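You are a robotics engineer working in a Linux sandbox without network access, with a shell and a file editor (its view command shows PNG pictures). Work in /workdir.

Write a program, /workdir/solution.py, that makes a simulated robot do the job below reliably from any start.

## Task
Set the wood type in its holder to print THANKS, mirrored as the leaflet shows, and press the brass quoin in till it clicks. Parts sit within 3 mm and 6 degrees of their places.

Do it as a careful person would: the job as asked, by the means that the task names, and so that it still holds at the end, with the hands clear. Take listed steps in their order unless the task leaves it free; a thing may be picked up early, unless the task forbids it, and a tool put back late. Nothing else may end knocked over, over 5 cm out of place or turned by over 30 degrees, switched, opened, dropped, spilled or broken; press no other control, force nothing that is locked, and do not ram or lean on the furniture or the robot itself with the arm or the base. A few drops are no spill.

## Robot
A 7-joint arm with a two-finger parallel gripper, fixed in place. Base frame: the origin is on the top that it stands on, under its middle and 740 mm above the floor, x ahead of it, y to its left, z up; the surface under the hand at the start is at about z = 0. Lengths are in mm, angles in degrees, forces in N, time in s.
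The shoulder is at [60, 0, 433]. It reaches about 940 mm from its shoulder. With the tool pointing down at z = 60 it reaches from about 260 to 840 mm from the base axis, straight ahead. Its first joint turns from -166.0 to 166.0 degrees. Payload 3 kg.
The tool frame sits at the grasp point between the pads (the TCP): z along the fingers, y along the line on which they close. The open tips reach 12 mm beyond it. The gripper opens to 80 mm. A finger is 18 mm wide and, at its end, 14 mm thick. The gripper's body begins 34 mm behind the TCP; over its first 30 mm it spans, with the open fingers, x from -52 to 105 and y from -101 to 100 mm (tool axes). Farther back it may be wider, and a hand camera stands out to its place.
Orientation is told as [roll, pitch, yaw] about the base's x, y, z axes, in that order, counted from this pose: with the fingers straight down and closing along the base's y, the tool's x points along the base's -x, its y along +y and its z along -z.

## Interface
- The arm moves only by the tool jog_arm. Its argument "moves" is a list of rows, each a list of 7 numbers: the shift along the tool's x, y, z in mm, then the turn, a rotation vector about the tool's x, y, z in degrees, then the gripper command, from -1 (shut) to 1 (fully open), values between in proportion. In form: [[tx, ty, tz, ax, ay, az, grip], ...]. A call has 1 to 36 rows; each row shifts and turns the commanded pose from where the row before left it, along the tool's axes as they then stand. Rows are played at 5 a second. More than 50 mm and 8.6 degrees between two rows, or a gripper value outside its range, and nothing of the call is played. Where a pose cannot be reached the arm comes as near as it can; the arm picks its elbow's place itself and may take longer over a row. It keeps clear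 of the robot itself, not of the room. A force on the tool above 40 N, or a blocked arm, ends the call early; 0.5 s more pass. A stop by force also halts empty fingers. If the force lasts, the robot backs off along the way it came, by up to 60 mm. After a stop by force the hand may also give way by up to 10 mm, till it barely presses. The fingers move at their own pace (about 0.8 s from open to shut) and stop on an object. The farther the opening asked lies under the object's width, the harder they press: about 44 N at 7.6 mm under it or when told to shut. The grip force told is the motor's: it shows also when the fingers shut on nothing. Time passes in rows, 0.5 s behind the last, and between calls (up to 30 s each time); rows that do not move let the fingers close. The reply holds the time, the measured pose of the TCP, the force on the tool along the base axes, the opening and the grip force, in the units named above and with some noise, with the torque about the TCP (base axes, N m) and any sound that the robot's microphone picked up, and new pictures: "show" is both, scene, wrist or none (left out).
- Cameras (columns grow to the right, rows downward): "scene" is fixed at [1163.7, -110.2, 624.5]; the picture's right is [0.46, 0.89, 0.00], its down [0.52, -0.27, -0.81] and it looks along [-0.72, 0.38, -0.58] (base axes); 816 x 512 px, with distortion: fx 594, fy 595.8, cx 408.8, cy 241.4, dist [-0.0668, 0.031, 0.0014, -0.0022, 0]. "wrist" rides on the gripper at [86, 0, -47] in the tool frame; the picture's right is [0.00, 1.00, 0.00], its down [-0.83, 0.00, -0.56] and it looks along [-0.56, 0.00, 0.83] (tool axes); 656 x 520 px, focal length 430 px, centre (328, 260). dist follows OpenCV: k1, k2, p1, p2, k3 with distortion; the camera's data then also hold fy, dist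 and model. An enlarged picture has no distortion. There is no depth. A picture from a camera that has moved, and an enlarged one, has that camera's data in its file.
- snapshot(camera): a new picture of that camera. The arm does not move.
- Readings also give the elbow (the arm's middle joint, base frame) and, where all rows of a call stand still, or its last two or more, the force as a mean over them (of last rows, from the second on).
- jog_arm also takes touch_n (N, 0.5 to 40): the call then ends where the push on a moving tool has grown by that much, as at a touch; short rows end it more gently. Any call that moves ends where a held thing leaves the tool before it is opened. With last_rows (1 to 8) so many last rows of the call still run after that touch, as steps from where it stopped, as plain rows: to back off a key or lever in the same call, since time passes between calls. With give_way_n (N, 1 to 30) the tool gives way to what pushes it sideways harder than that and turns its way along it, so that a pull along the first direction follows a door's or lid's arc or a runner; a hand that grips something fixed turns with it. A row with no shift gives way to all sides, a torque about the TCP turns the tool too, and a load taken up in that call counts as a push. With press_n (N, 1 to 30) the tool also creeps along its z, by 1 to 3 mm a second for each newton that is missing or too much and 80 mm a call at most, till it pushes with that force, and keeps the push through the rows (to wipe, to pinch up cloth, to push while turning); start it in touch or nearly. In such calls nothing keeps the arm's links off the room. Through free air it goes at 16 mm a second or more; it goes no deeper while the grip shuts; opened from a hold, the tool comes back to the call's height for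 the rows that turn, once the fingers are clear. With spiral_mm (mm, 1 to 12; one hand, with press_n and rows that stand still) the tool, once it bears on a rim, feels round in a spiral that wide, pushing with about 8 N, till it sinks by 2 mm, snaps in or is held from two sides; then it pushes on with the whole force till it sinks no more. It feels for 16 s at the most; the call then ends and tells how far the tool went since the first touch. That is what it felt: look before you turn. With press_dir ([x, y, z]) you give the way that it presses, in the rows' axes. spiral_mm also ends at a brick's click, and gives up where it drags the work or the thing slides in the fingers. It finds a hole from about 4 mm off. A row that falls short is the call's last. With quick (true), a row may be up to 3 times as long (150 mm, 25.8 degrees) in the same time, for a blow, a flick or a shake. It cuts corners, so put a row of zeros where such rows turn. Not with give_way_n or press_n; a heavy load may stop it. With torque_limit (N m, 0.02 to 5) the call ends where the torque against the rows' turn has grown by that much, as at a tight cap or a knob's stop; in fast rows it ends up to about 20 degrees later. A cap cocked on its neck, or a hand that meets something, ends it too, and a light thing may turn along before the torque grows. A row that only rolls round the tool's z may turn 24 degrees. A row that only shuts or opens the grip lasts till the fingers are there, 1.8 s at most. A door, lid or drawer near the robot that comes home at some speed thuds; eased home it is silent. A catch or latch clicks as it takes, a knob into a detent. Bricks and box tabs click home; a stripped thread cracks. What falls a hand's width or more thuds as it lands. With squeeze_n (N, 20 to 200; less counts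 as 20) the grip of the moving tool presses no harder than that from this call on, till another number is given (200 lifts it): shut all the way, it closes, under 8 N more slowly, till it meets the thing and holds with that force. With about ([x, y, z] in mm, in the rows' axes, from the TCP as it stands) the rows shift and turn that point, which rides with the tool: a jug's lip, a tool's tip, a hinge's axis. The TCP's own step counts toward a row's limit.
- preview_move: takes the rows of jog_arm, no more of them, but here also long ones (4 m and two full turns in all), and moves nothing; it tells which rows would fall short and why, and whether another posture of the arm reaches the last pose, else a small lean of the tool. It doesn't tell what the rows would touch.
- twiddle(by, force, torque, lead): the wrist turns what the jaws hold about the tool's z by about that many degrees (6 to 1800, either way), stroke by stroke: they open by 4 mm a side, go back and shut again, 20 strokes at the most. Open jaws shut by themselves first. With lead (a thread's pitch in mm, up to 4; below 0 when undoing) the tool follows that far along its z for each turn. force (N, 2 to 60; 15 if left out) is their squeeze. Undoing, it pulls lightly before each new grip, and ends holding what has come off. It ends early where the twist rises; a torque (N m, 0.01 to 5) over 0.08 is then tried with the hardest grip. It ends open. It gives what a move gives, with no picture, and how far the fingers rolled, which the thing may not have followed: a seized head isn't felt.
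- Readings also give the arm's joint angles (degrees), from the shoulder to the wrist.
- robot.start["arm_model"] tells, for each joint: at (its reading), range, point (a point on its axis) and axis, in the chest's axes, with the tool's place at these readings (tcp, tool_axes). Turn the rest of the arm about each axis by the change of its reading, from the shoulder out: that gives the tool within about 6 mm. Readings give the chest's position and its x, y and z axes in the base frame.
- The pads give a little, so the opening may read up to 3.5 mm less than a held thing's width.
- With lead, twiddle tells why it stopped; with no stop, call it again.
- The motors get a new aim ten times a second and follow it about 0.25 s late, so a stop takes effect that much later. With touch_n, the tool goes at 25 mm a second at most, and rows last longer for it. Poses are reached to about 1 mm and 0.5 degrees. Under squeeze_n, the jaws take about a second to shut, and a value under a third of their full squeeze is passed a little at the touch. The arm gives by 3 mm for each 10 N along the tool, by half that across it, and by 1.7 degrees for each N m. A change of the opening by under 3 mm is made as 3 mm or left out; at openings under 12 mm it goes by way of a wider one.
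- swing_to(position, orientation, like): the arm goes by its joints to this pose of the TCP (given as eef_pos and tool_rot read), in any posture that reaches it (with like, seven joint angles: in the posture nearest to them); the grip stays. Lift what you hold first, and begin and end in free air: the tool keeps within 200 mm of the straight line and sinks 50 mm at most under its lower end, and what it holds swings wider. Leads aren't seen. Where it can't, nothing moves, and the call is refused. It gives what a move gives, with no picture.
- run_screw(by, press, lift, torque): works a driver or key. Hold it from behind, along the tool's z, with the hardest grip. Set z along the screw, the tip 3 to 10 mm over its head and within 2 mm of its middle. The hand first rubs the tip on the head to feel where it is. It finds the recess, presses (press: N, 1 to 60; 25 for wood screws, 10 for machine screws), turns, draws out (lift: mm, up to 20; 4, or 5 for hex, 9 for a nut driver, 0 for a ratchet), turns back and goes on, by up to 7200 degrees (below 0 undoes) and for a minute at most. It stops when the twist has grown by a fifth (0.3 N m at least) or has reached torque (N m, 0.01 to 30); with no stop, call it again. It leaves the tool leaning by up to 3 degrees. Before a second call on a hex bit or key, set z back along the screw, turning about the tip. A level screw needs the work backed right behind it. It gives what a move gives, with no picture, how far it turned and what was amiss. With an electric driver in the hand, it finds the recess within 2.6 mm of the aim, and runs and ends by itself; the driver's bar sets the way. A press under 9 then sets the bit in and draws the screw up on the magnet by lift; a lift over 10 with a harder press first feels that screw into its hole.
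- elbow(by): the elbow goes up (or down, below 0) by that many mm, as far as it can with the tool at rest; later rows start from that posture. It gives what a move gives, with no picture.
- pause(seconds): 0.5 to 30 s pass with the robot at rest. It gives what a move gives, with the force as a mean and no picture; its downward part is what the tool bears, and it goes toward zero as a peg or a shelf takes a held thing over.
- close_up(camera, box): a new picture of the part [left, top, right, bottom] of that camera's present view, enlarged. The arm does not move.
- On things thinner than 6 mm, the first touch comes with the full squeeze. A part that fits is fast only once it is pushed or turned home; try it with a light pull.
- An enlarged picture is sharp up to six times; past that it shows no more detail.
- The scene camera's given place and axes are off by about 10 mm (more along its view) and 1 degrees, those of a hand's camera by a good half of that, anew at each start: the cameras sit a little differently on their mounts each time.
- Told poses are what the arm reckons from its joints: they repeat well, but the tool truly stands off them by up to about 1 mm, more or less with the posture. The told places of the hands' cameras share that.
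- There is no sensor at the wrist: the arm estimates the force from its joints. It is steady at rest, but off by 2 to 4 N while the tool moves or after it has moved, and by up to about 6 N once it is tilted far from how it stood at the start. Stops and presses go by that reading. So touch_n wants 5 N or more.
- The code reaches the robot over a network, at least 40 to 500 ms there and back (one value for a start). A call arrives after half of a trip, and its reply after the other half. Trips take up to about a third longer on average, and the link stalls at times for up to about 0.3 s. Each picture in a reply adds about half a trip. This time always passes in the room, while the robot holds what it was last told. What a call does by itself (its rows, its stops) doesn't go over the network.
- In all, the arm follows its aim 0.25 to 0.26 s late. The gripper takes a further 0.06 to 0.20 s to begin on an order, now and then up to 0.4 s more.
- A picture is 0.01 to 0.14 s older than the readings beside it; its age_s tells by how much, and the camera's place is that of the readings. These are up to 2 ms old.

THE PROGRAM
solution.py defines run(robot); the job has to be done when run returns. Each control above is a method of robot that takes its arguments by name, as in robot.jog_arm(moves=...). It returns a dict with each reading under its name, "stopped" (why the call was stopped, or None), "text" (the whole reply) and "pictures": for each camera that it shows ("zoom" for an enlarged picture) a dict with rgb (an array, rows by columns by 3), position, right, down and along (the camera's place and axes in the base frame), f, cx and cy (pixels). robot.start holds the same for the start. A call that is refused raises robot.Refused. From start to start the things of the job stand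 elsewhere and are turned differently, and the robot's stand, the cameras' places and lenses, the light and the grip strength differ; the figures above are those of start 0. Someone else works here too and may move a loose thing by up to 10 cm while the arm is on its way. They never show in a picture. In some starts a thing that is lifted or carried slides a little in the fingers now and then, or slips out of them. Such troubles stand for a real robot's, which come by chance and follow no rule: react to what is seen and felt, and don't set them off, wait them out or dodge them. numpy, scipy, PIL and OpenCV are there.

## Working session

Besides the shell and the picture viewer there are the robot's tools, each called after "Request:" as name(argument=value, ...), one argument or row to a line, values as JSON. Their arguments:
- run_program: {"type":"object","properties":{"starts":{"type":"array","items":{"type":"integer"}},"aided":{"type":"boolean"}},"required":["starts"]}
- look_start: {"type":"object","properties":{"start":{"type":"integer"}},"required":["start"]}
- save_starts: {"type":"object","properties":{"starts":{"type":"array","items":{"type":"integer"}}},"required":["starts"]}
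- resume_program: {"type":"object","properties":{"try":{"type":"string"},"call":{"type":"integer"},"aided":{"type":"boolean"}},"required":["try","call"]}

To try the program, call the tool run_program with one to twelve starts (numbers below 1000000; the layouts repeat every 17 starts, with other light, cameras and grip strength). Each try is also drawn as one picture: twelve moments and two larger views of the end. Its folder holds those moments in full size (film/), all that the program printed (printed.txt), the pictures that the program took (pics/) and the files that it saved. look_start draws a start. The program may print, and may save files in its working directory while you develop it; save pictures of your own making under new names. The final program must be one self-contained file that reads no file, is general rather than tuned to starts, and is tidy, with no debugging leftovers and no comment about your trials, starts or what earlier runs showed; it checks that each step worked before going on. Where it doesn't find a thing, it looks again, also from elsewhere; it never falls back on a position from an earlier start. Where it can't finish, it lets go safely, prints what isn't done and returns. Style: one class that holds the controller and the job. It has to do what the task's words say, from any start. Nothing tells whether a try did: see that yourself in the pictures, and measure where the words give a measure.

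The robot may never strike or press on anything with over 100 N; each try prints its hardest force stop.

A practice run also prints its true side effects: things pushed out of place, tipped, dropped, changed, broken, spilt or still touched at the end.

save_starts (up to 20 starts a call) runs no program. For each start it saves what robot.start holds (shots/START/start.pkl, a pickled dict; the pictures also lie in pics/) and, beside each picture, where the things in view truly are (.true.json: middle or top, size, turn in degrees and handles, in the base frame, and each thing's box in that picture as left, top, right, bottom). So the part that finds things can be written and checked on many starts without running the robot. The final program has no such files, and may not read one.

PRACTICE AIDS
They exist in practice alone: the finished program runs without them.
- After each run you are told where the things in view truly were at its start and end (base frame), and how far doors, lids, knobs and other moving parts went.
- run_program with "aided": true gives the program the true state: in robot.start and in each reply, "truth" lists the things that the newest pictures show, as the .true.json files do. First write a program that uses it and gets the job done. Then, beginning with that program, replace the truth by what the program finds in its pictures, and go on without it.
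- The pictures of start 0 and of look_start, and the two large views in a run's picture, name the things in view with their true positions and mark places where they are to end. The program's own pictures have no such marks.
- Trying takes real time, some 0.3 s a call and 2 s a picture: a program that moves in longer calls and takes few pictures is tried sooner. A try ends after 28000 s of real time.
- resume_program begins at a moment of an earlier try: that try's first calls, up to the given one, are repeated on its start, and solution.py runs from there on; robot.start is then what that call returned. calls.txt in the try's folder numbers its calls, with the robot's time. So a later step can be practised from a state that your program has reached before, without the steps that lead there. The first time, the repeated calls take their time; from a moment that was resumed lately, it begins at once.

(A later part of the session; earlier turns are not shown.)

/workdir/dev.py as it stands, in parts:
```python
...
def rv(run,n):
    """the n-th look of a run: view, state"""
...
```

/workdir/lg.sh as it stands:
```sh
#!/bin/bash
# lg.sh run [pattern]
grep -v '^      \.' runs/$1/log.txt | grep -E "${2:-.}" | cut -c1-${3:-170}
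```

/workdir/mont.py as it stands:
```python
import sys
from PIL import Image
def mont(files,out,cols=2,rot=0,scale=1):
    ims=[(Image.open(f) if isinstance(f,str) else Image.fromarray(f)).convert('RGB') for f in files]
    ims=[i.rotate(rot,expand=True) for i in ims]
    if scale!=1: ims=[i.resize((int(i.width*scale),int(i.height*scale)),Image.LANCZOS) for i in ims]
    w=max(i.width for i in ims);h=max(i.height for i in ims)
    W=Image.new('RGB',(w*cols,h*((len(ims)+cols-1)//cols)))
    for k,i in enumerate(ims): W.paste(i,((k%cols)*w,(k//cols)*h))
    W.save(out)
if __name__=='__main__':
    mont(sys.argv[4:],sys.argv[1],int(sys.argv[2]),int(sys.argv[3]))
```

```bash
cd /workdir && ./lg.sh 019_start103 'lumps|option|plan|set down|SETBACK|depth|pressed|held|hover|top' 150 | sed 's/np.float64//g' | awk '/p53/{p=1} p' | awk '/option/{if(c++>2)next} !/option/{c=0} 1' | head -40;  python3 - <<'E'
from dev import *
def im(r,n): return np.clip(rv(r,n)[0].rgb-12,0,255).astype(np.uint8)
def o(r,n): return cv2.resize(cv2.imread(f'runs/{r}/o{n:03d}.jpg')[...,::-1],(656,520),interpolation=cv2.INTER_AREA)
ims=[im('019_start109',39),im('019_start109',40),im('019_start103',52),im('019_start103',53),o('019_start103',55),im('019_start103',59)]
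cv2.imwrite('/tmp/a.png',np.vstack([np.hstack(ims[:3]),np.hstack(ims[3:])])[...,::-1])
E
```

```text
566s p53     option 116.69 0.99 <542.9 -335.6 12.3 y-179.6> ((0.0), (-0.0), (1.0)) 0.03
566s p53     option 116.69 0.99 <542.9 -335.6 12.3 y0.4> ((-0.0), (0.0), (1.0)) 0.03
566s p53     option 87.77 0.79 <542.3 -336.2 15.0 y0.4> ((0.0), (0.0), (-1.0)) 0.06
566s p53 plan quoin 0 14.30 2 [-3.5 0.0 22.5 180.0 0.0] pick [546.4 -335.6 24.8 0.4] put [524.7 -87.4 34.1 78.7]
583s p54   hover fit 0.98 91 [1.5 0.2 -2.0 0.0 0.0 0.2] <541.4 -335.9 0.4 y-179.4> 0.03
594s p55   held fit 0.89 0.90 64 [3.2 -0.2 4.0 0.0 -0.3 0.0] [3.2 0.3 4.0 0.0 -0.2 0.0]
600s p55    ! stopped in row 3: touch  F [0.0, -1.7, 0.8] w 41.30
600s p55   depth 4 [0.5 -0.1 10.4 0.2 -0.1 0.1]
601s p55    ! stopped in row 3: touch  F [-0.4, -3.6, 2.3] w 41.30
601s p55   depth 4 [0.7 0.7 9.1 0.2 -0.2 0.1]
601s p55 SETBACK the quoin has not gone into the channel
602s p55 set down quoin [609.2 -185.2 20.3 90.0 -2.0 0.0] 1.35
609s p55    ! stopped in row 7: touch  F [0.2, 0.7, 1.8] w 41.30
620s p57   lumps 0.94 [ 610. -188.] 0.86; 0.53 [535. -82.] 0.51;
635s p59     option 108.57 0.89 <609.3 -186.9 13.8 y90.0> ((-0.0), (0.0), (-1.0)) 0.06
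635s p59     option 107.52 0.88 <609.3 -186.9 13.8 y-90.0> ((0.0), (-0.0), (-1.0)) 0.06
635s p59     option 105.62 0.87 <609.8 -186.5 15.1 y90.0> ((0.0), (0.0), (-1.0)) 0.08
635s p59 plan quoin 0 26.30 1 [-0.0 -9.2 23.6 -270.0 -8.0] pick [600.0 -186.9 26.5 0.0] put [600.0 -186.9 26.5 0.0]
650s p60   hover fit 0.71 108 [0.1 -0.4 2.5 0.0 0.1 0.1] <608.8 -186.8 21.4 y90.0> 179.97
656s p60 set down quoin [600.7 -240.8 39.8 -90.0 64.0 0.0] 3.58
677s p62   lumps 0.66 [ 600. -248.] 0.85; 0.42 [ 600. -223.] 0.32;
690s p64     option 107.12 0.95 <600.2 -237.3 21.3 y2.8> ((0.0), (1.0), (0.0)) 0.04
690s p64     option 104.88 0.94 <600.2 -237.3 21.3 y-177.2> ((-0.0), (-1.0), (0.0)) 0.04
690s p64     option 91.91 0.88 <600.6 -237.9 19.8 y179.7> ((-0.0), (-1.0), (0.0)) 0.01
690s p64 plan quoin 0 30.00 1 [0.0 0.0 43.9 180.0 -20.0] pick [600.2 -237.8 44.2 92.8] put [600.2 -237.8 44.2 92.8]
705s p65   hover fit 0.75 129 [0.7 -1.0 0.3 0.0 -2.5 0.1] <600.4 -227.6 20.3 y0.2> 90.01
711s p65 set down quoin [596.1 -301.1 25.7 30.0 49.0 0.0] 0.00
720s p65    ! stopped in row 8: touch  F [-1.0, 1.3, 0.1] w 15.70
732s p67   lumps 0.93 [ 579. -310.] 0.84; 0.40 [ 600. -300.] 0.52;
744s p69     option 115.79 0.89 <578.1 -310.7 12.9 y-60.0> ((0.0), (0.0), (1.0)) 0.05
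744s p69     option 113.68 0.88 <578.1 -310.7 12.9 y120.0> ((-0.0), (-0.0), (1.0)) 0.05
744s p69     option 88.76 0.80 <579.6 -309.9 14.6 y-59.9> ((0.0), (0.0), (-1.0)) 0.04
744s p69 plan quoin 0 14.30 2 [-3.5 0.0 22.5 180.0 0.0] pick [576.3 -307.6 25.4 120.0] put [524.8 -87.5 34.5 78.7]
754s p70   hover fit 0.99 91 [0.5 1.5 -1.9 -0.1 0.1 0.0] <579.6 -310.4 0.9 y-60.0> 0.07
765s p71   held fit 0.86 0.86 65 [4.1 -0.3 3.5 0.0 0.0 0.0] [4.1 0.3 3.5 0.0 0.1 0.0]
770s p71    ! stopped in row 4: touch  F [0.0, -2.1, 1.2] w 41.30
770s p71   depth 4 [0.6 -0.1 9.2 -0.1 0.1 -0.1]
771s p71    ! stopped in row 4: touch  F [-2.5, -2.8, 2.3] w 41.30
771s p71   depth 4 [2.1 -0.1 6.1 0.1 -0.6 0.1]
789s p73    ! stopped in row 11: touch  F [-0.6, 0.4, 1.1] w 0.00
```

View /tmp/a.png

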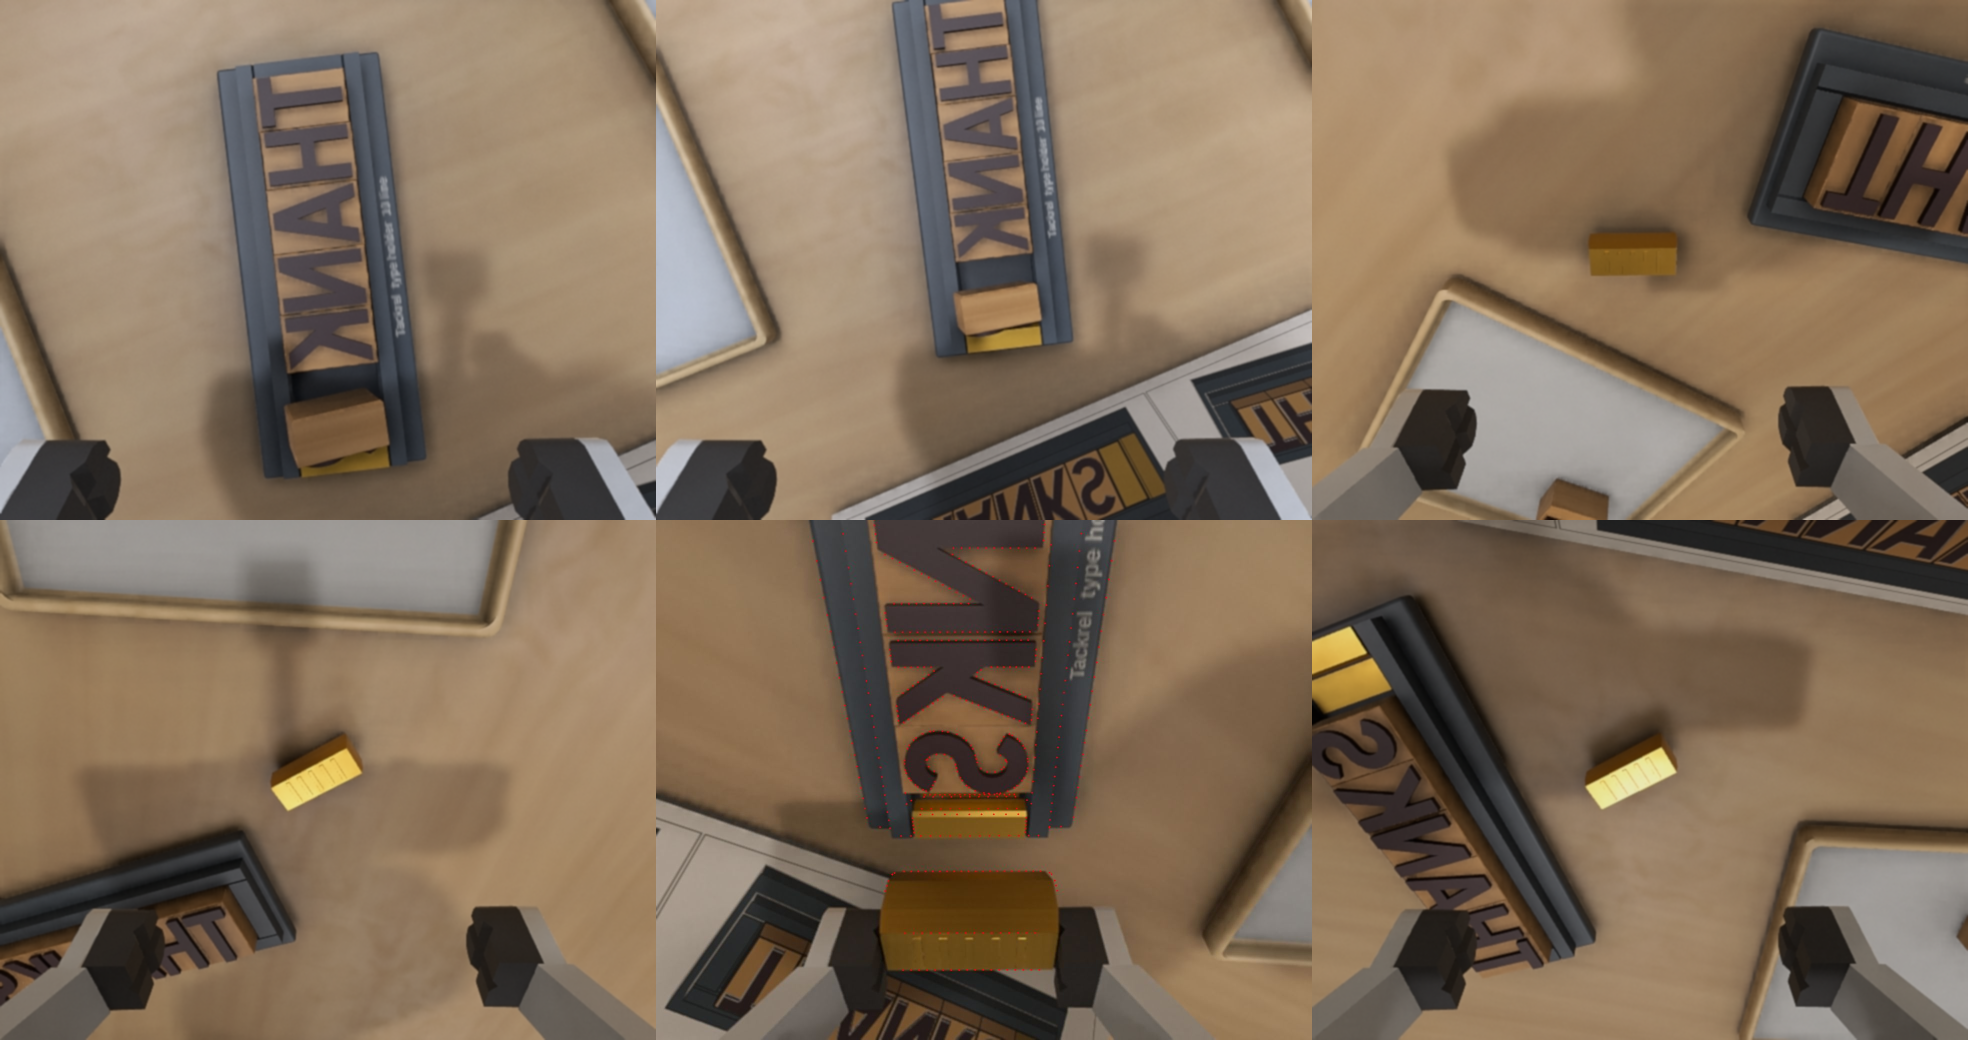

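```bash
cd /workdir && ./lg.sh 019_start103 'held fit|holder fit|depth|slid|row [A-Z]|off' 120 | grep -v 'holder fit 0.[0-9]* [6-9][0-9][0-9]' | awk '/row/{k=$2; if(k!=last){printf "\n   rows "}; last=k; printf "%s%s ",$4,$6; next} {print}' | cut -c1-130; grep -A22 '^765s p71   held' runs/019_start103/log.txt | grep '^      \.' | cut -c1-90 | head; python3 - <<'E'
from dev import *
ims=[cv2.imread(f'runs/019_start103/o{n:03d}.jpg')[480:1000,380:900] for n in (55,71)]
v,st=rv('019_start103',59); ims.append(cv2.resize(np.clip(v.rgb-12,0,255).astype(np.uint8)[60:233,0:173,::-1],(520,520),interpolation=cv2.INTER_CUBIC))
cv2.imwrite('/tmp/a.png',np.hstack(ims))
E
```

```text
92s p11   held fit 0.81 0.81 105 [3.0 0.1 2.6 0.0 -1.4 0.0] [3.0 0.1 2.6 0.0 -1.4 0.0]
92s p11   holder fit 0.92 323 [-0.0 -0.2 -0.2 0.0 -0.0 0.0]
96s p11   off [-4.2 -0.2 13.2 0.0 0.2 0.1]
97s p11   depth 2 [-3.4 0.1 3.8 0.0 0.2 0.1]
100s p11   slid [2.1 0.2 3.7 0.0 0.2 0.1]

   rows T[-0.1 
   rows T[-0.1 
   rows T[-0.2 225s p22   held fit 0.36 0.81 122 [2.5 0.1 0.3 0.0 -6.5 0.0] [1.9 0.1 3.6 0.0 -0.1 0.0]
225s p22   holder fit 0.80 267 [-0.0 -1.1 -0.5 -0.0 0.0 -0.0]
228s p22   off [-4.1 0.2 13.7 -0.0 -0.1 0.1]
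230s p22   depth 4 [-2.7 0.6 3.4 -0.0 -0.1 0.1]
232s p22   slid [-2.0 -0.0 3.5 -0.0 -0.1 0.1]
234s p22   slid [-2.0 0.2 3.8 -0.0 0.1 -0.0]

   rows T[0.0 H[-0.0 261s p25   held fit 0.22 0.61 116 [-1.7 -0.1 -0.1 0.0 1.0 -0.0] [-1.5 -0.1 3.7 -0.0 0.4 0.0]
261s p25   holder fit 0.79 271 [-0.0 -0.2 -0.3 -0.0 0.0 0.0]
264s p25   off [-3.1 0.5 12.5 0.4 -0.1 0.1]
265s p25   off [-3.3 -0.5 13.8 -0.2 0.2 0.1]
267s p25   depth 4 [-3.1 0.1 3.3 -0.1 -0.2 0.1]
268s p25   slid [-1.8 0.1 3.3 -0.1 -0.2 0.1]
270s p25   slid [-1.7 0.3 3.5 -0.2 0.1 0.2]

   rows T[-0.2 H[-0.1 A[0.1 297s p28   held fit 0.28 0.84 126 [-0.9 -0.0 2.6 0.0 0.8 -0.0] [-1.0 -0.0 4.3 0.0 0.7 -0.0]
297s p28   holder fit 0.85 389 [-0.2 0.4 -0.5 -0.0 -0.0 0.1]
300s p28   off [-3.3 0.1 13.5 0.1 -0.0 0.2]
302s p28   depth 4 [-4.1 0.1 3.6 0.1 -0.0 0.2]
304s p28   slid [-0.6 0.0 3.6 0.1 0.1 0.1]

   rows T[-0.2 H[-0.0 A[0.0 N[0.2 
   rows T[-0.3 H[-0.0 A[0.1 N[0.2 
   rows T[-0.3 H[-0.1 A[0.2 N[0.5 415s p39   held fit 0.38 0.57 99 [-3.2 -0.2 1.4 0.0 5.1 0.0] [-2.3 -0.1 2.6 -0.0 0.7 0.0]
415s p39   holder fit 0.85 329 [-0.5 0.4 -0.5 -0.0 -0.1 0.0]
418s p39   off [-3.7 -0.2 13.5 0.1 0.0 -0.0]
420s p39   depth 2 [-3.6 0.3 3.2 -0.0 0.0 -0.0]
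422s p39   slid [-1.0 0.3 3.5 0.1 0.1 -0.0]
424s p39   slid [-0.7 0.3 4.0 0.2 0.3 0.1]

   rows T[-0.5 H[-0.0 A[0.1 N[0.1 K[0.2 456s p42   held fit 0.70 0.71 118 [-2.2 -0.1 3.6 -0.0 0.5 0.0] [-2.1 -0.1 3.6 -0.0 0.5 0.0
456s p42   holder fit 0.87 469 [0.3 1.0 -0.5 0.0 0.1 0.1]
459s p42   off [-4.4 0.2 12.6 0.2 0.2 0.2]
461s p42   depth 4 [-4.9 0.3 3.6 0.2 0.2 0.2]
463s p42   slid [3.1 0.4 3.5 -0.1 -0.4 -0.3]

   rows T[-0.6 H[-0.4 A[-0.4 N[-0.0 K[0.0 S[0.1 
   rows T[-0.7 H[-0.7 A[-0.5 N[-0.5 K[-0.2 S[-0.0 
   rows T[-0.9 H[-0.9 A[-0.8 N[-0.6 K[-0.3 S[-0.1 594s p55   held fit 0.89 0.90 64 [3.2 -0.2 4.0 0.0 -0.3 0.0] [3.2 0.3 4.0 0.0 -0
594s p55   holder fit 0.72 434 [-0.4 1.1 0.2 -0.0 0.0 0.0]
597s p55   off [-0.8 -0.6 13.1 -0.2 0.0 0.1]
598s p55   off [-1.1 0.3 13.0 0.3 0.2 0.0]
600s p55   depth 4 [0.5 -0.1 10.4 0.2 -0.1 0.1]
601s p55   depth 4 [0.7 0.7 9.1 0.2 -0.2 0.1]

   rows T[-1.1 H[-1.0 A[-0.8 N[-0.8 K[-0.4 S[-0.4 
   rows T[-1.2 H[-1.1 A[-0.9 N[-0.9 K[-0.4 S[-0.4 
   rows T[-1.2 H[-1.2 A[-1.2 N[-0.9 K[-0.5 S[-0.5 765s p71   held fit 0.86 0.86 65 [4.1 -0.3 3.5 0.0 0.0 0.0] [4.1 0.3 3.5 0.0 0.1
765s p71   holder fit 0.74 431 [-0.3 1.1 -0.1 -0.0 0.0 0.0]
768s p71   off [-1.2 0.1 14.2 -0.1 0.2 -0.1]
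770s p71   depth 4 [0.6 -0.1 9.2 -0.1 0.1 -0.1]
771s p71   depth 4 [2.1 -0.1 6.1 0.1 -0.6 0.1]

   rows T[-1.5 H[-1.4 A[-1.2 N[-1.1 K[-0.7 S[-0.7 785s p73   holder fit 0.80 372 [-0.4 0.3 0.1 -0.0 0.0 0.0]

   rows T[-1.7 H[-1.6 A[-1.4 N[-1.4 K[-0.8 S[-0.9 
      . 766.6 [527.2, -85.8, 61.1] [0.0, 0.3, 78.6] F[-0.6, 1.0, 0.7] w41.3 g26.1 q[-41, 4
      . 768.2 [527.3, -82.4, 45.1] [0.1, -0.2, 78.6] F[-0.4, 0.5, -0.4] w41.3 g26.4 q[-39,
      . 769.7 [526.8, -84.1, 40.1] [0.1, -0.1, 78.6] F[0.0, -2.1, 1.2] w41.3 g25.9 q[-39, 
      . 771.2 [526.4, -85.3, 36.9] [-0.1, 0.6, 78.8] F[-2.5, -2.8, 2.3] w41.3 g25.9 q[-37,
      . 773.7 [526.3, -85.3, 36.9] [-0.1, 0.5, 78.8] F[-0.5, 1.2, 0.6] w52.3 g0.0 q[-38, 4
      . 774.9 [527.2, -82.5, 56.1] [0.1, 0.1, 78.8] F[0.1, 0.6, -0.3] w52.3 g0.2 q[-40, 42
      . 776.1 [526.7, -83.2, 94.1] [0.1, 0.1, 78.8] F[-0.7, 0.6, -0.7] w52.3 g0.3 q[-44, 3
      . 778.1 [518.6, -126.7, 154.7] [-0.5, 34.1, 78.7] F[-1.8, 0.6, -0.7] w80.0 g0.0 q[-2
      . 779.3 [518.4, -126.6, 154.4] [-0.5, 34.1, 78.7] F[-1.6, 0.7, -0.6] w80.0 g0.1 q[-2
```

View /tmp/a.png

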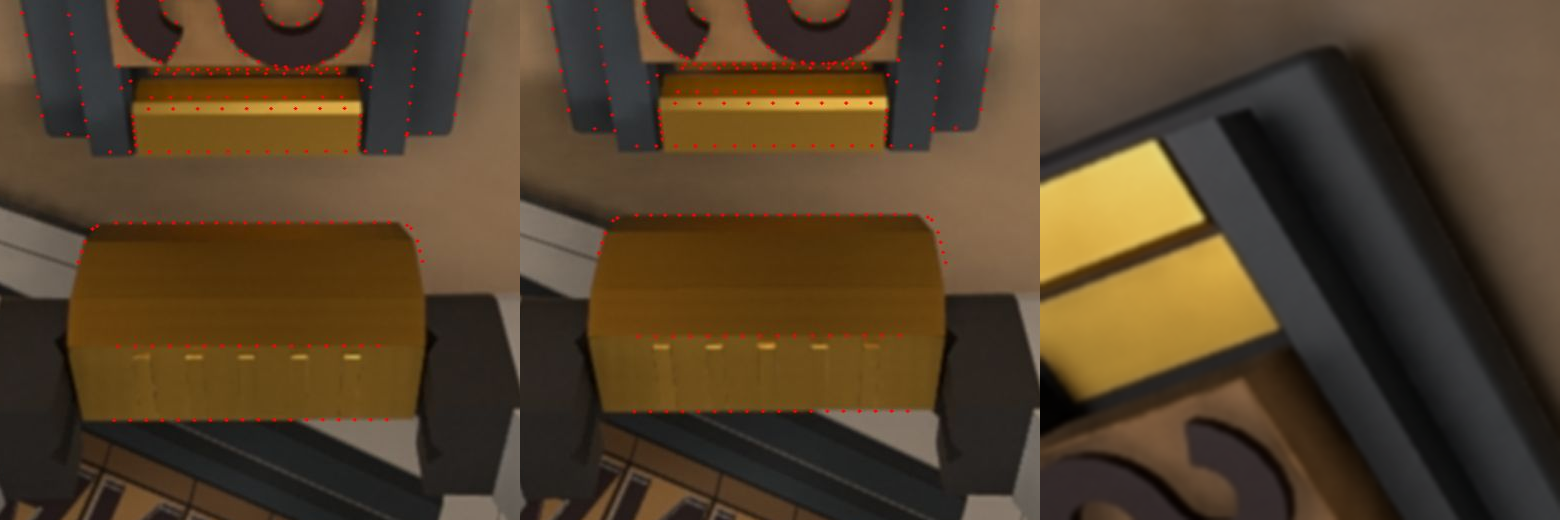

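```bash
cd /workdir; wc -l src/*.py; cat src/_head.py src/a_geo.py src/b_const.py src/c_shapes.py
```

```text
   21 src/_head.py
   68 src/a_geo.py
   56 src/b_const.py
  199 src/c_shapes.py
  301 src/d_vision.py
   67 src/e_hand.py
  647 src/g_job.py
 1359 total
"""Sets the wood type for THANKS in its holder and presses the brass quoin home.

The hand camera finds the things by their colour patterns and measures them by fitting edge
models; its mount is calibrated on the holder first. Each part is taken by its ends, lined up
with the channel by eye, set down by touch and checked in a picture.

Poses are 4 x 4 matrices in the base frame, in mm and degrees. The "hand" frame is the tool
frame turned so that z points from the fingertips to the wrist and x away from the camera.
"""
import collections
import contextlib
import functools
import itertools
import re
from types import SimpleNamespace

import cv2
import numpy as np
from numpy.linalg import inv, norm
from scipy.optimize import least_squares
from scipy.spatial.transform import Rotation
# ---------------------------------------------------------------- geometry
def frame(x=0.0, y=0.0, z=0.0, yaw=0.0, pitch=0.0, roll=0.0):
    """A pose as a 4 x 4 matrix."""
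    pose = np.eye(4)
    pose[:3, :3] = Rotation.from_euler("xyz", [roll, pitch, yaw], degrees=True).as_matrix()
    pose[:3, 3] = x, y, z
    return pose


def nudge(step):
    """The pose of a shift (three numbers) and a rotation vector (three more)."""
    pose = frame(*step[:3])
    pose[:3, :3] = Rotation.from_rotvec(step[3:], degrees=True).as_matrix()
    return pose


def between(a, b):
    """Shift and rotation vector from pose a to pose b, in the axes of a."""
    rel = inv(a) @ b
    return np.r_[rel[:3, 3], Rotation.from_matrix(rel[:3, :3]).as_rotvec(degrees=True)]


def apply(pose, points):
    return np.asarray(points, float) @ pose[:3, :3].T + pose[:3, 3]


def heading(pose):
    return np.degrees(np.arctan2(pose[1, 0], pose[0, 0]))


def tilt(pose):
    return np.degrees(np.arccos(np.clip(pose[2, 2], -1, 1)))


def wrap(angle):
    return (angle + 180.0) % 360.0 - 180.0


def corners(box):
    return np.array(list(itertools.product(*zip(*box))), float)


def rectangle(x0, x1, y0, y1):
    return [(x0, y0), (x1, y0), (x1, y1), (x0, y1)]


def lifted(pose, height):
    return frame(z=height) @ pose


def solid(pose, box, margin=0.0):
    """A box as four rows: its centre and its three half edges."""
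    low, high = np.array(box, float)
    halves = ((high - low) / 2 + margin)[:, None] * pose[:3, :3].T
    return np.vstack([apply(pose, (low + high) / 2), halves])


def collide(ones, others):
    """Whether any solid of one list cuts any of the other, by separating axes."""
    a, b = np.broadcast_arrays(np.array(ones)[:, None], np.array(others)[None])
    near = (abs(a[..., 0, :] - b[..., 0, :])
            < (abs(a[..., 1:, :]) + abs(b[..., 1:, :])).sum(axis=2)).all(axis=2)
    a, b = a[near], b[near]
    edges = np.concatenate([a[:, 1:], b[:, 1:]], axis=1)
    crossed = np.cross(a[:, 1:, None], b[:, None, 1:]).reshape(-1, 9, 3)
    axes = np.concatenate([edges, crossed], axis=1).transpose(0, 2, 1)
    apart = abs((a[:, :1] - b[:, :1]) @ axes)[:, 0] > abs(edges @ axes).sum(axis=1) + 1e-6
    return not apart.any(axis=1).all()
# ---------------------------------------------------------------- the things (mm)
WORD, QUOIN = "THANKS", "quoin"
LENGTH, SHOULDER, TYPE_HIGH, BEVEL, QUOIN_HIGH = 42.0, 20.0, 23.0, 0.6, 21.0
WIDTH = {"T": 25, "H": 27, "A": 30, "N": 28, "K": 26.4, "S": 24.4, "E": 23, "Y": 29.2, QUOIN: 16}
CHANNEL_X, CHANNEL_Y, FLOOR, RAIL_TOP = 89.2, 21.25, 12.0, 21.0
HOLDER_BOX = [(-105.5, -42, 0), (105.5, 42, RAIL_TOP)]
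BRASS_END = [(-103, -23, FLOOR), (-72, 23, RAIL_TOP)]
TRAY_FLOOR, TRAY_RIM = 6.0, 16.0
# The quoin's layers: height, half width, half length.
QUOIN_LAYERS = [(0.0, 5.0, 19.9), (4.0, 7.6, 20.7), (12.5, 8.0, 21.0), (20.5, 7.1, 20.25)]
LEAFLET_LEAN, LEAFLET_BOX = 62.5, [(-210, 0, -60), (210, 297, 0)]
# Each part's place along the channel, from the iron end on.
PLACES = {name: CHANNEL_X - sum(WIDTH[other] + 0.2 for other in WORD[:i]) - WIDTH[name] / 2 - 0.2
          for i, name in enumerate([*WORD, QUOIN])}


def twice(half):
    """A polygon that is the same after half a turn."""
    return half + [(-x, -y) for x, y in half]


# The mirrored letter faces seen from above, heads towards +y; a second outline is a hole.
GLYPHS = {
    "T": [[(-11, 19), (-11, 12.8), (-3.1, 12.8), (-3.1, -19), (3.1, -19), (3.1, 12.8),
           (11, 12.8), (11, 19)]],
    "H": [twice([(-12, 19), (-12, -19), (-5.8, -19), (-5.8, -3.1), (5.8, -3.1), (5.8, -19)])],
    "A": [[(3.6, 19), (-3.6, 19), (-13.5, -19), (-7.1, -19), (-5.1, -11.8), (5.1, -11.8),
           (7.1, -19), (13.5, -19)], [(0, 8.2), (3.4, -5.5), (-3.4, -5.5)]],
    "N": [twice([(-12.5, 19), (-12.5, -19), (-5.8, -19), (6.3, 5.3), (6.3, -19)])],
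    "K": [[(-11.7, 19), (-1.9, 4.5), (-11.7, -19), (-5, -19), (2.5, -1.6), (5.5, -5.7),
           (5.5, -19), (11.7, -19), (11.7, 19), (5.5, 19), (5.5, 5.2), (-4.1, 19)]],
    "S": [twice([(-0.4, 19), (-3.6, 18.4), (-6.2, 16.9), (-8.4, 14.8), (-9.8, 12.1), (-4.4, 9.3),
                 (-3.2, 11.3), (-1, 12.6), (1.6, 12.4), (3.9, 10.3), (4.4, 7.5), (3.7, 5.4),
                 (1.8, 3.6), (-3.2, 2.5), (-6.5, 0.9), (-8.8, -1.5), (-9.9, -3.8), (-10.6, -8.5),
                 (-10.1, -11.7), (-8.9, -14.2), (-6.6, -16.7), (-3.3, -18.5)])],
    "E": [[(-10, 19), (-10, 12.8), (3.8, 12.8), (3.8, 3.1), (-7, 3.1), (-7, -3.1), (3.8, -3.1),
           (3.8, -12.8), (-10, -12.8), (-10, -19), (10, -19), (10, 19)]],
    "Y": [[(-13.3, 19), (-3.1, -2.8), (-3.1, -19), (3.1, -19), (3.1, -2.8), (13.3, 19),
           (6.4, 19), (0, 5.3), (-6.4, 19)]],
}
TWO_WAY = ("H", "N", "S", QUOIN)
BODY = frame(z=SHOULDER / 2)    # the middle of a part, its letter left aside

# ---------------------------------------------------------------- the robot (mm, degrees)
ARM_PLAY = np.array([0.4, 0.4, 0.4, 0.08, 0.08, 0.08])
MOUNT_PLAY = np.array([5.0, 5.0, 5.0, 0.7, 0.7, 0.7])
TO_TOOL = np.diag([-1.0, 1.0, -1.0, 1.0])
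PLATE = [(-190, -130, 75), (140, 205, 100)]
FOOT = [(-190, -85, 100), (135, 85, 520)]
# The gripper's body, the box on its side, the camera and the wrist, in the hand frame.
HAND_BOXES = [[(-32, -101, 34), (32, 101, 125)], [(32, -21, 34), (52, 21, 85)],
              [(-112, -22, 36), (-65, 22, 85)], [(-60, -60, 100), (60, 60, 270)]]
FLANGE, WRIST_OFFSET = 207.0, 88.0
STRETCH, WRIST_TURN = (228.0, 714.0), (-112.0, 201.0)
TIP_HEIGHT, HOVER, ROOM = 10.5, 48.0, 56
CAMERA = TO_TOOL @ frame(86, 0, -47.7, 0, -34.2) @ frame(yaw=90)
# ---------------------------------------------------------------- edge models
# How brightness and warmth (red over blue) change on crossing an edge outwards.
ANY, BRIGHTER, DARKER = (0.0, 0.0), (1.0, 0.0), (-1.0, 0.0)
WARMER, COLDER, OFF_INK, OFF_BRASS = (0.5, 0.85), (0.0, -1.0), (0.7, 0.7), (-0.5, -0.85)


def line(a, b, out, change, fronts=(), weight=1.0, pitch=2.0):
    """Edge samples from a to b; they count where the camera lies along all of fronts."""
    a, b = np.array(a, float), np.array(b, float)
    fronts = np.r_[np.ravel(fronts), np.zeros(6)][:6]
    count = round(norm(b - a) / pitch)
    return [np.r_[a + (b - a) * (i + 1) / (count + 1), (b - a) / norm(b - a), out, fronts,
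                  change, weight] for i in range(count)]


def outline(polygon, z, change, side=0, weight=1.0, pitch=2.0):
    """Edge samples round a level, counter-clockwise polygon.

    side is 1 for the sides that face the camera, -1 for the others and 0 for all.
    """
    samples = []
    for a, b in zip(polygon, np.roll(polygon, -1, axis=0)):
        a, b = np.r_[a, z], np.r_[b, z]
        out = np.cross(b - a, (0, 0, 1)) / norm(b - a)
        samples += line(a, b, out, change, [side * out], weight, pitch)
    return samples


def make_shape(samples, row, z=0.0, solids=()):
    """An edge model: the samples, and the raised letters of the blocks that stand on level z.

    row maps the blocks' names to their places along x. Letters and solids hide edges.
    """
    samples, ink = list(samples), np.zeros((256, 1024), np.uint8)
    for name, x in row.items():
        polygons = [np.add(polygon, (x, 0)) for polygon in GLYPHS.get(name, ())]
        cv2.fillPoly(ink, [np.int32(16 * ink_cells(polygon)) for polygon in polygons], 1, shift=4)
        for polygon in polygons:
            samples += [np.r_[s[:12], 0, 0, 1, s[15:]]
                        for s in outline(polygon, z + TYPE_HIGH, OFF_INK, -1)
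                        + outline(polygon, z + SHOULDER, OFF_INK, 1)]
    data = np.array(samples)
    return SimpleNamespace(points=data[:, 0:3], tangent=data[:, 3:6], out=data[:, 6:9],
                           fronts=data[:, 9:15].reshape(-1, 2, 3), change=data[:, 15:17],
                           weight=data[:, 17], solids=np.array(solids, float), ink=ink,
                           ink_levels=z + np.linspace(SHOULDER, TYPE_HIGH, 5))


def ink_cells(points):
    return np.clip(4 * points + (512, 128), 0, (1023, 255))


def part_box(name):
    """The box round a block or the quoin, standing on z = 0 with its length along y."""
    x, y = WIDTH[name] / 2, LENGTH / 2
    return [(-x, -y, 0.0), (x, y, QUOIN_HIGH if name == QUOIN else TYPE_HIGH)]


def upward(pose):
    """The axis of a pose that points most nearly up."""
    return tuple(np.sign(pose[2, :3]) * (np.arange(3) == abs(pose[2, :3]).argmax()))


@functools.lru_cache
def part_shape(name, up=(0, 0, 1)):
    """A block or the quoin; the face towards up is the brightest."""
    half = np.array([WIDTH[name], LENGTH]) / 2
    layers = QUOIN_LAYERS if name == QUOIN else [
        (0.0, *(half - BEVEL)), (BEVEL, *half), (SHOULDER - BEVEL, *half),
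        (SHOULDER, *(half - BEVEL))]
    rim = OFF_BRASS if name == QUOIN else COLDER
    rings = np.array([[(*p, z) for p in rectangle(-x, x, -y, y)] for z, x, y in layers])
    sides = np.cross(np.roll(rings, -1, axis=1)[:-1] - rings[:-1], rings[1:] - rings[:-1])
    sides /= norm(sides, axis=2, keepdims=True)
    faces = np.concatenate([[[(0, 0, -1)] * 4], sides, [[(0, 0, 1)] * 4]])
    edges = [(rings[k, i - 1], rings[k, i], faces[k, i - 1], faces[k + 1, i - 1])
             for k in range(len(rings)) for i in range(4)]
    edges += [(rings[k, i], rings[k + 1, i], sides[k, i - 1], sides[k, i])
              for k in range(len(sides)) for i in range(4)]
    samples = []
    for a, b, one, other in edges:
        samples += line(a, b, one + other, rim, [one, -other])
        samples += line(a, b, one + other, rim, [-one, other])
        if (one @ up < 0.5) != (other @ up < 0.5):
            change = BRIGHTER if one @ up < 0.5 else DARKER
            samples += line(a, b, other - one, change, [one, other])
        elif one @ other < 0.3:
            samples += line(a, b, other - one, ANY, [one, other], 0.3)
    return make_shape(samples, {name: 0.0})


def holder_shape(row):
    """The holder with the parts in it; row maps their names to their places along x.

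    x runs from the brass end to the iron end, y towards the letters' heads.
    """
    def ring(grow):
        return rectangle(-CHANNEL_X - grow, CHANNEL_X + grow, -CHANNEL_Y - grow, CHANNEL_Y + grow)

    x, y, wall = 101.2, 30.25, RAIL_TOP - 1.5
    base = rectangle(-105.2, 105.2, -41.7, 41.7)
    samples = (outline(base, FLOOR - 1.0, WARMER, -1, 0.4, 5)
               + outline(base, 1.0, WARMER, 1, 0.15, 5)
               + outline(rectangle(-x, x, -y, y), RAIL_TOP, ANY, 0, 1, 4)
               + outline(rectangle(-x, x, -y, y), FLOOR, ANY, 1, 0.5, 5)
               + outline(ring(1.5), RAIL_TOP, ANY, 0, 0.5, 5)
               + outline(ring(0), wall, BRIGHTER, -1, 1, 4)
               + outline(ring(0), wall, ANY, 1, 0.5, 4)
               + outline(ring(0), FLOOR, DARKER, -1, 0.7, 4)
               + outline(rectangle(-88.1, -73.9, -19.1, 19.1), FLOOR + 0.1, OFF_BRASS))
    for s in (-1, 1):
        samples += line((-x, s * 21.3, RAIL_TOP), (-90.7, s * 21.3, RAIL_TOP),
                        (0, s, 0), OFF_BRASS)
    solids = []
    for grow, top in ((0.0, wall), (1.5, RAIL_TOP)):
        for s in (-1, 1):
            solids.append([(-x, s * (CHANNEL_Y + grow), 0), (x, s * y, top)])
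            solids.append([(s * (CHANNEL_X + grow), -CHANNEL_Y, 0), (s * x, CHANNEL_Y, top)])
    for name, at in row.items():
        half = WIDTH[name] / 2
        solids.append([(at - half, -LENGTH / 2, FLOOR), (at + half, LENGTH / 2, FLOOR + SHOULDER)])
    return make_shape(samples, row, FLOOR, np.sort(solids, axis=1))


# ---------------------------------------------------------------- colour patterns
def inside(polygons, points):
    """Which points lie inside the outlines (and not in a hole)."""
    counts = [sum(cv2.pointPolygonTest(np.float32(p), (float(x), float(y)), False) >= 0
                  for p in polygons) for x, y in points[:, :2]]
    return np.array(counts) % 2 == 1


def grid(half_x, half_y, pitch, z=0.0):
    xs, ys = (np.linspace(-h, h, round(2 * h / pitch) + 1) for h in (half_x, half_y))
    return np.array([(x, y, z) for x in xs for y in ys])


def make_pattern(points, looks, gains, cell, turn):
    """looks maps a name to its tones at the points and to the points that count.

    The tones are brightness, warmth and yellowness; cell and turn are the search's steps.
    """
    weights = np.array([use / use.sum() for _, use in looks.values()], np.float32)
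    tones = np.array([tone * gains for tone, _ in looks.values()], np.float32)
    tones -= (tones * weights[..., None]).sum(axis=1, keepdims=True)
    return SimpleNamespace(points=points, names=list(looks), weights=weights, tones=tones,
                           gains=np.float32(gains), cell=cell, turn=turn,
                           spread=((tones ** 2).sum(axis=2) * weights).sum(axis=1))


def letter_pattern():
    points = grid(13.75, 19.5, 2.6, TYPE_HIGH - 1.5)
    jitter = grid(1.0, 1.0, 1.0)
    looks = {}
    for name, polygons in GLYPHS.items():
        ink = np.mean([inside(polygons, points + j) for j in jitter], axis=0)
        looks[name] = ink[:, None] * (-0.9, -0.55, 0), abs(points[:, 0]) < WIDTH[name] / 2 - 0.5
    return make_pattern(points, looks, (1, 1, 0), 1.0, 8)


def quoin_pattern():
    points = grid(18.0, 30.0, 3.0, 17.0)
    brass = inside([rectangle(-8, 8, -21, 21)], points)
    clear = ~inside([rectangle(-11, 11, -23, 23)], points)
    return make_pattern(points, {QUOIN: (brass[:, None] * (0, 1.0, 0.55), brass | clear)},
                        (0, 0.3, 1), 1.0, 8)


def lump_pattern():
    """Bare wood of a block's size, lying or on end, which is warmer than the ground."""
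    points = grid(24.0, 32.0, 4.0, 14.0)
    looks = {}
    for name, half in (("lying", 19), ("on end", 11)):
        wood = inside([rectangle(-9, 9, -half, half)], points)
        clear = ~inside([rectangle(-17, 17, -half - 6, half + 6)], points)
        looks[name] = wood[:, None] * (0, 0.2, 0), wood | clear
    return make_pattern(points, looks, (0, 1, 0), 1.5, 15)


def holder_pattern():
    points = grid(120.0, 56.0, 8.0, 15.0)
    tones = inside([rectangle(-105, 105, -42, 42)], points)[:, None] * (-0.7, -0.65, 0)
    tones[inside([rectangle(-101, -74, -21, 21)], points)] = 0.1, 0.7, 0.5
    letters = inside([rectangle(-70, 90, -18, 18)], points)
    return make_pattern(points, {"holder": (tones, ~letters)}, (1, 1, 1), 2.5, 5)


def leaflet_pattern():
    """The two dark pictures at the foot of the leaflet, from the middle of its lower edge."""
    sheet = grid(204.0, 42.0, 12.0) + (0, 48, 0)
    tones = np.zeros((len(sheet), 3))
    for tone, polygons in (
            ((-1.15, -0.25, 0), [rectangle(14, 189, 13, 82),
                                 [(-175, 91), (-185, 35), (-28, 15), (-19, 72)]]),
            ((-0.8, 0.5, 0), [rectangle(18, 174, 30, 65),
                              [(-177, 82), (-180, 53), (-36, 36), (-33, 69)]])):
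        tones[inside(polygons, sheet)] = tone
    return make_pattern(apply(frame(roll=LEAFLET_LEAN), sheet),
                        {"leaflet": (tones, np.ones(len(sheet)))}, (1, 1, 0), 4.0, 4)
```

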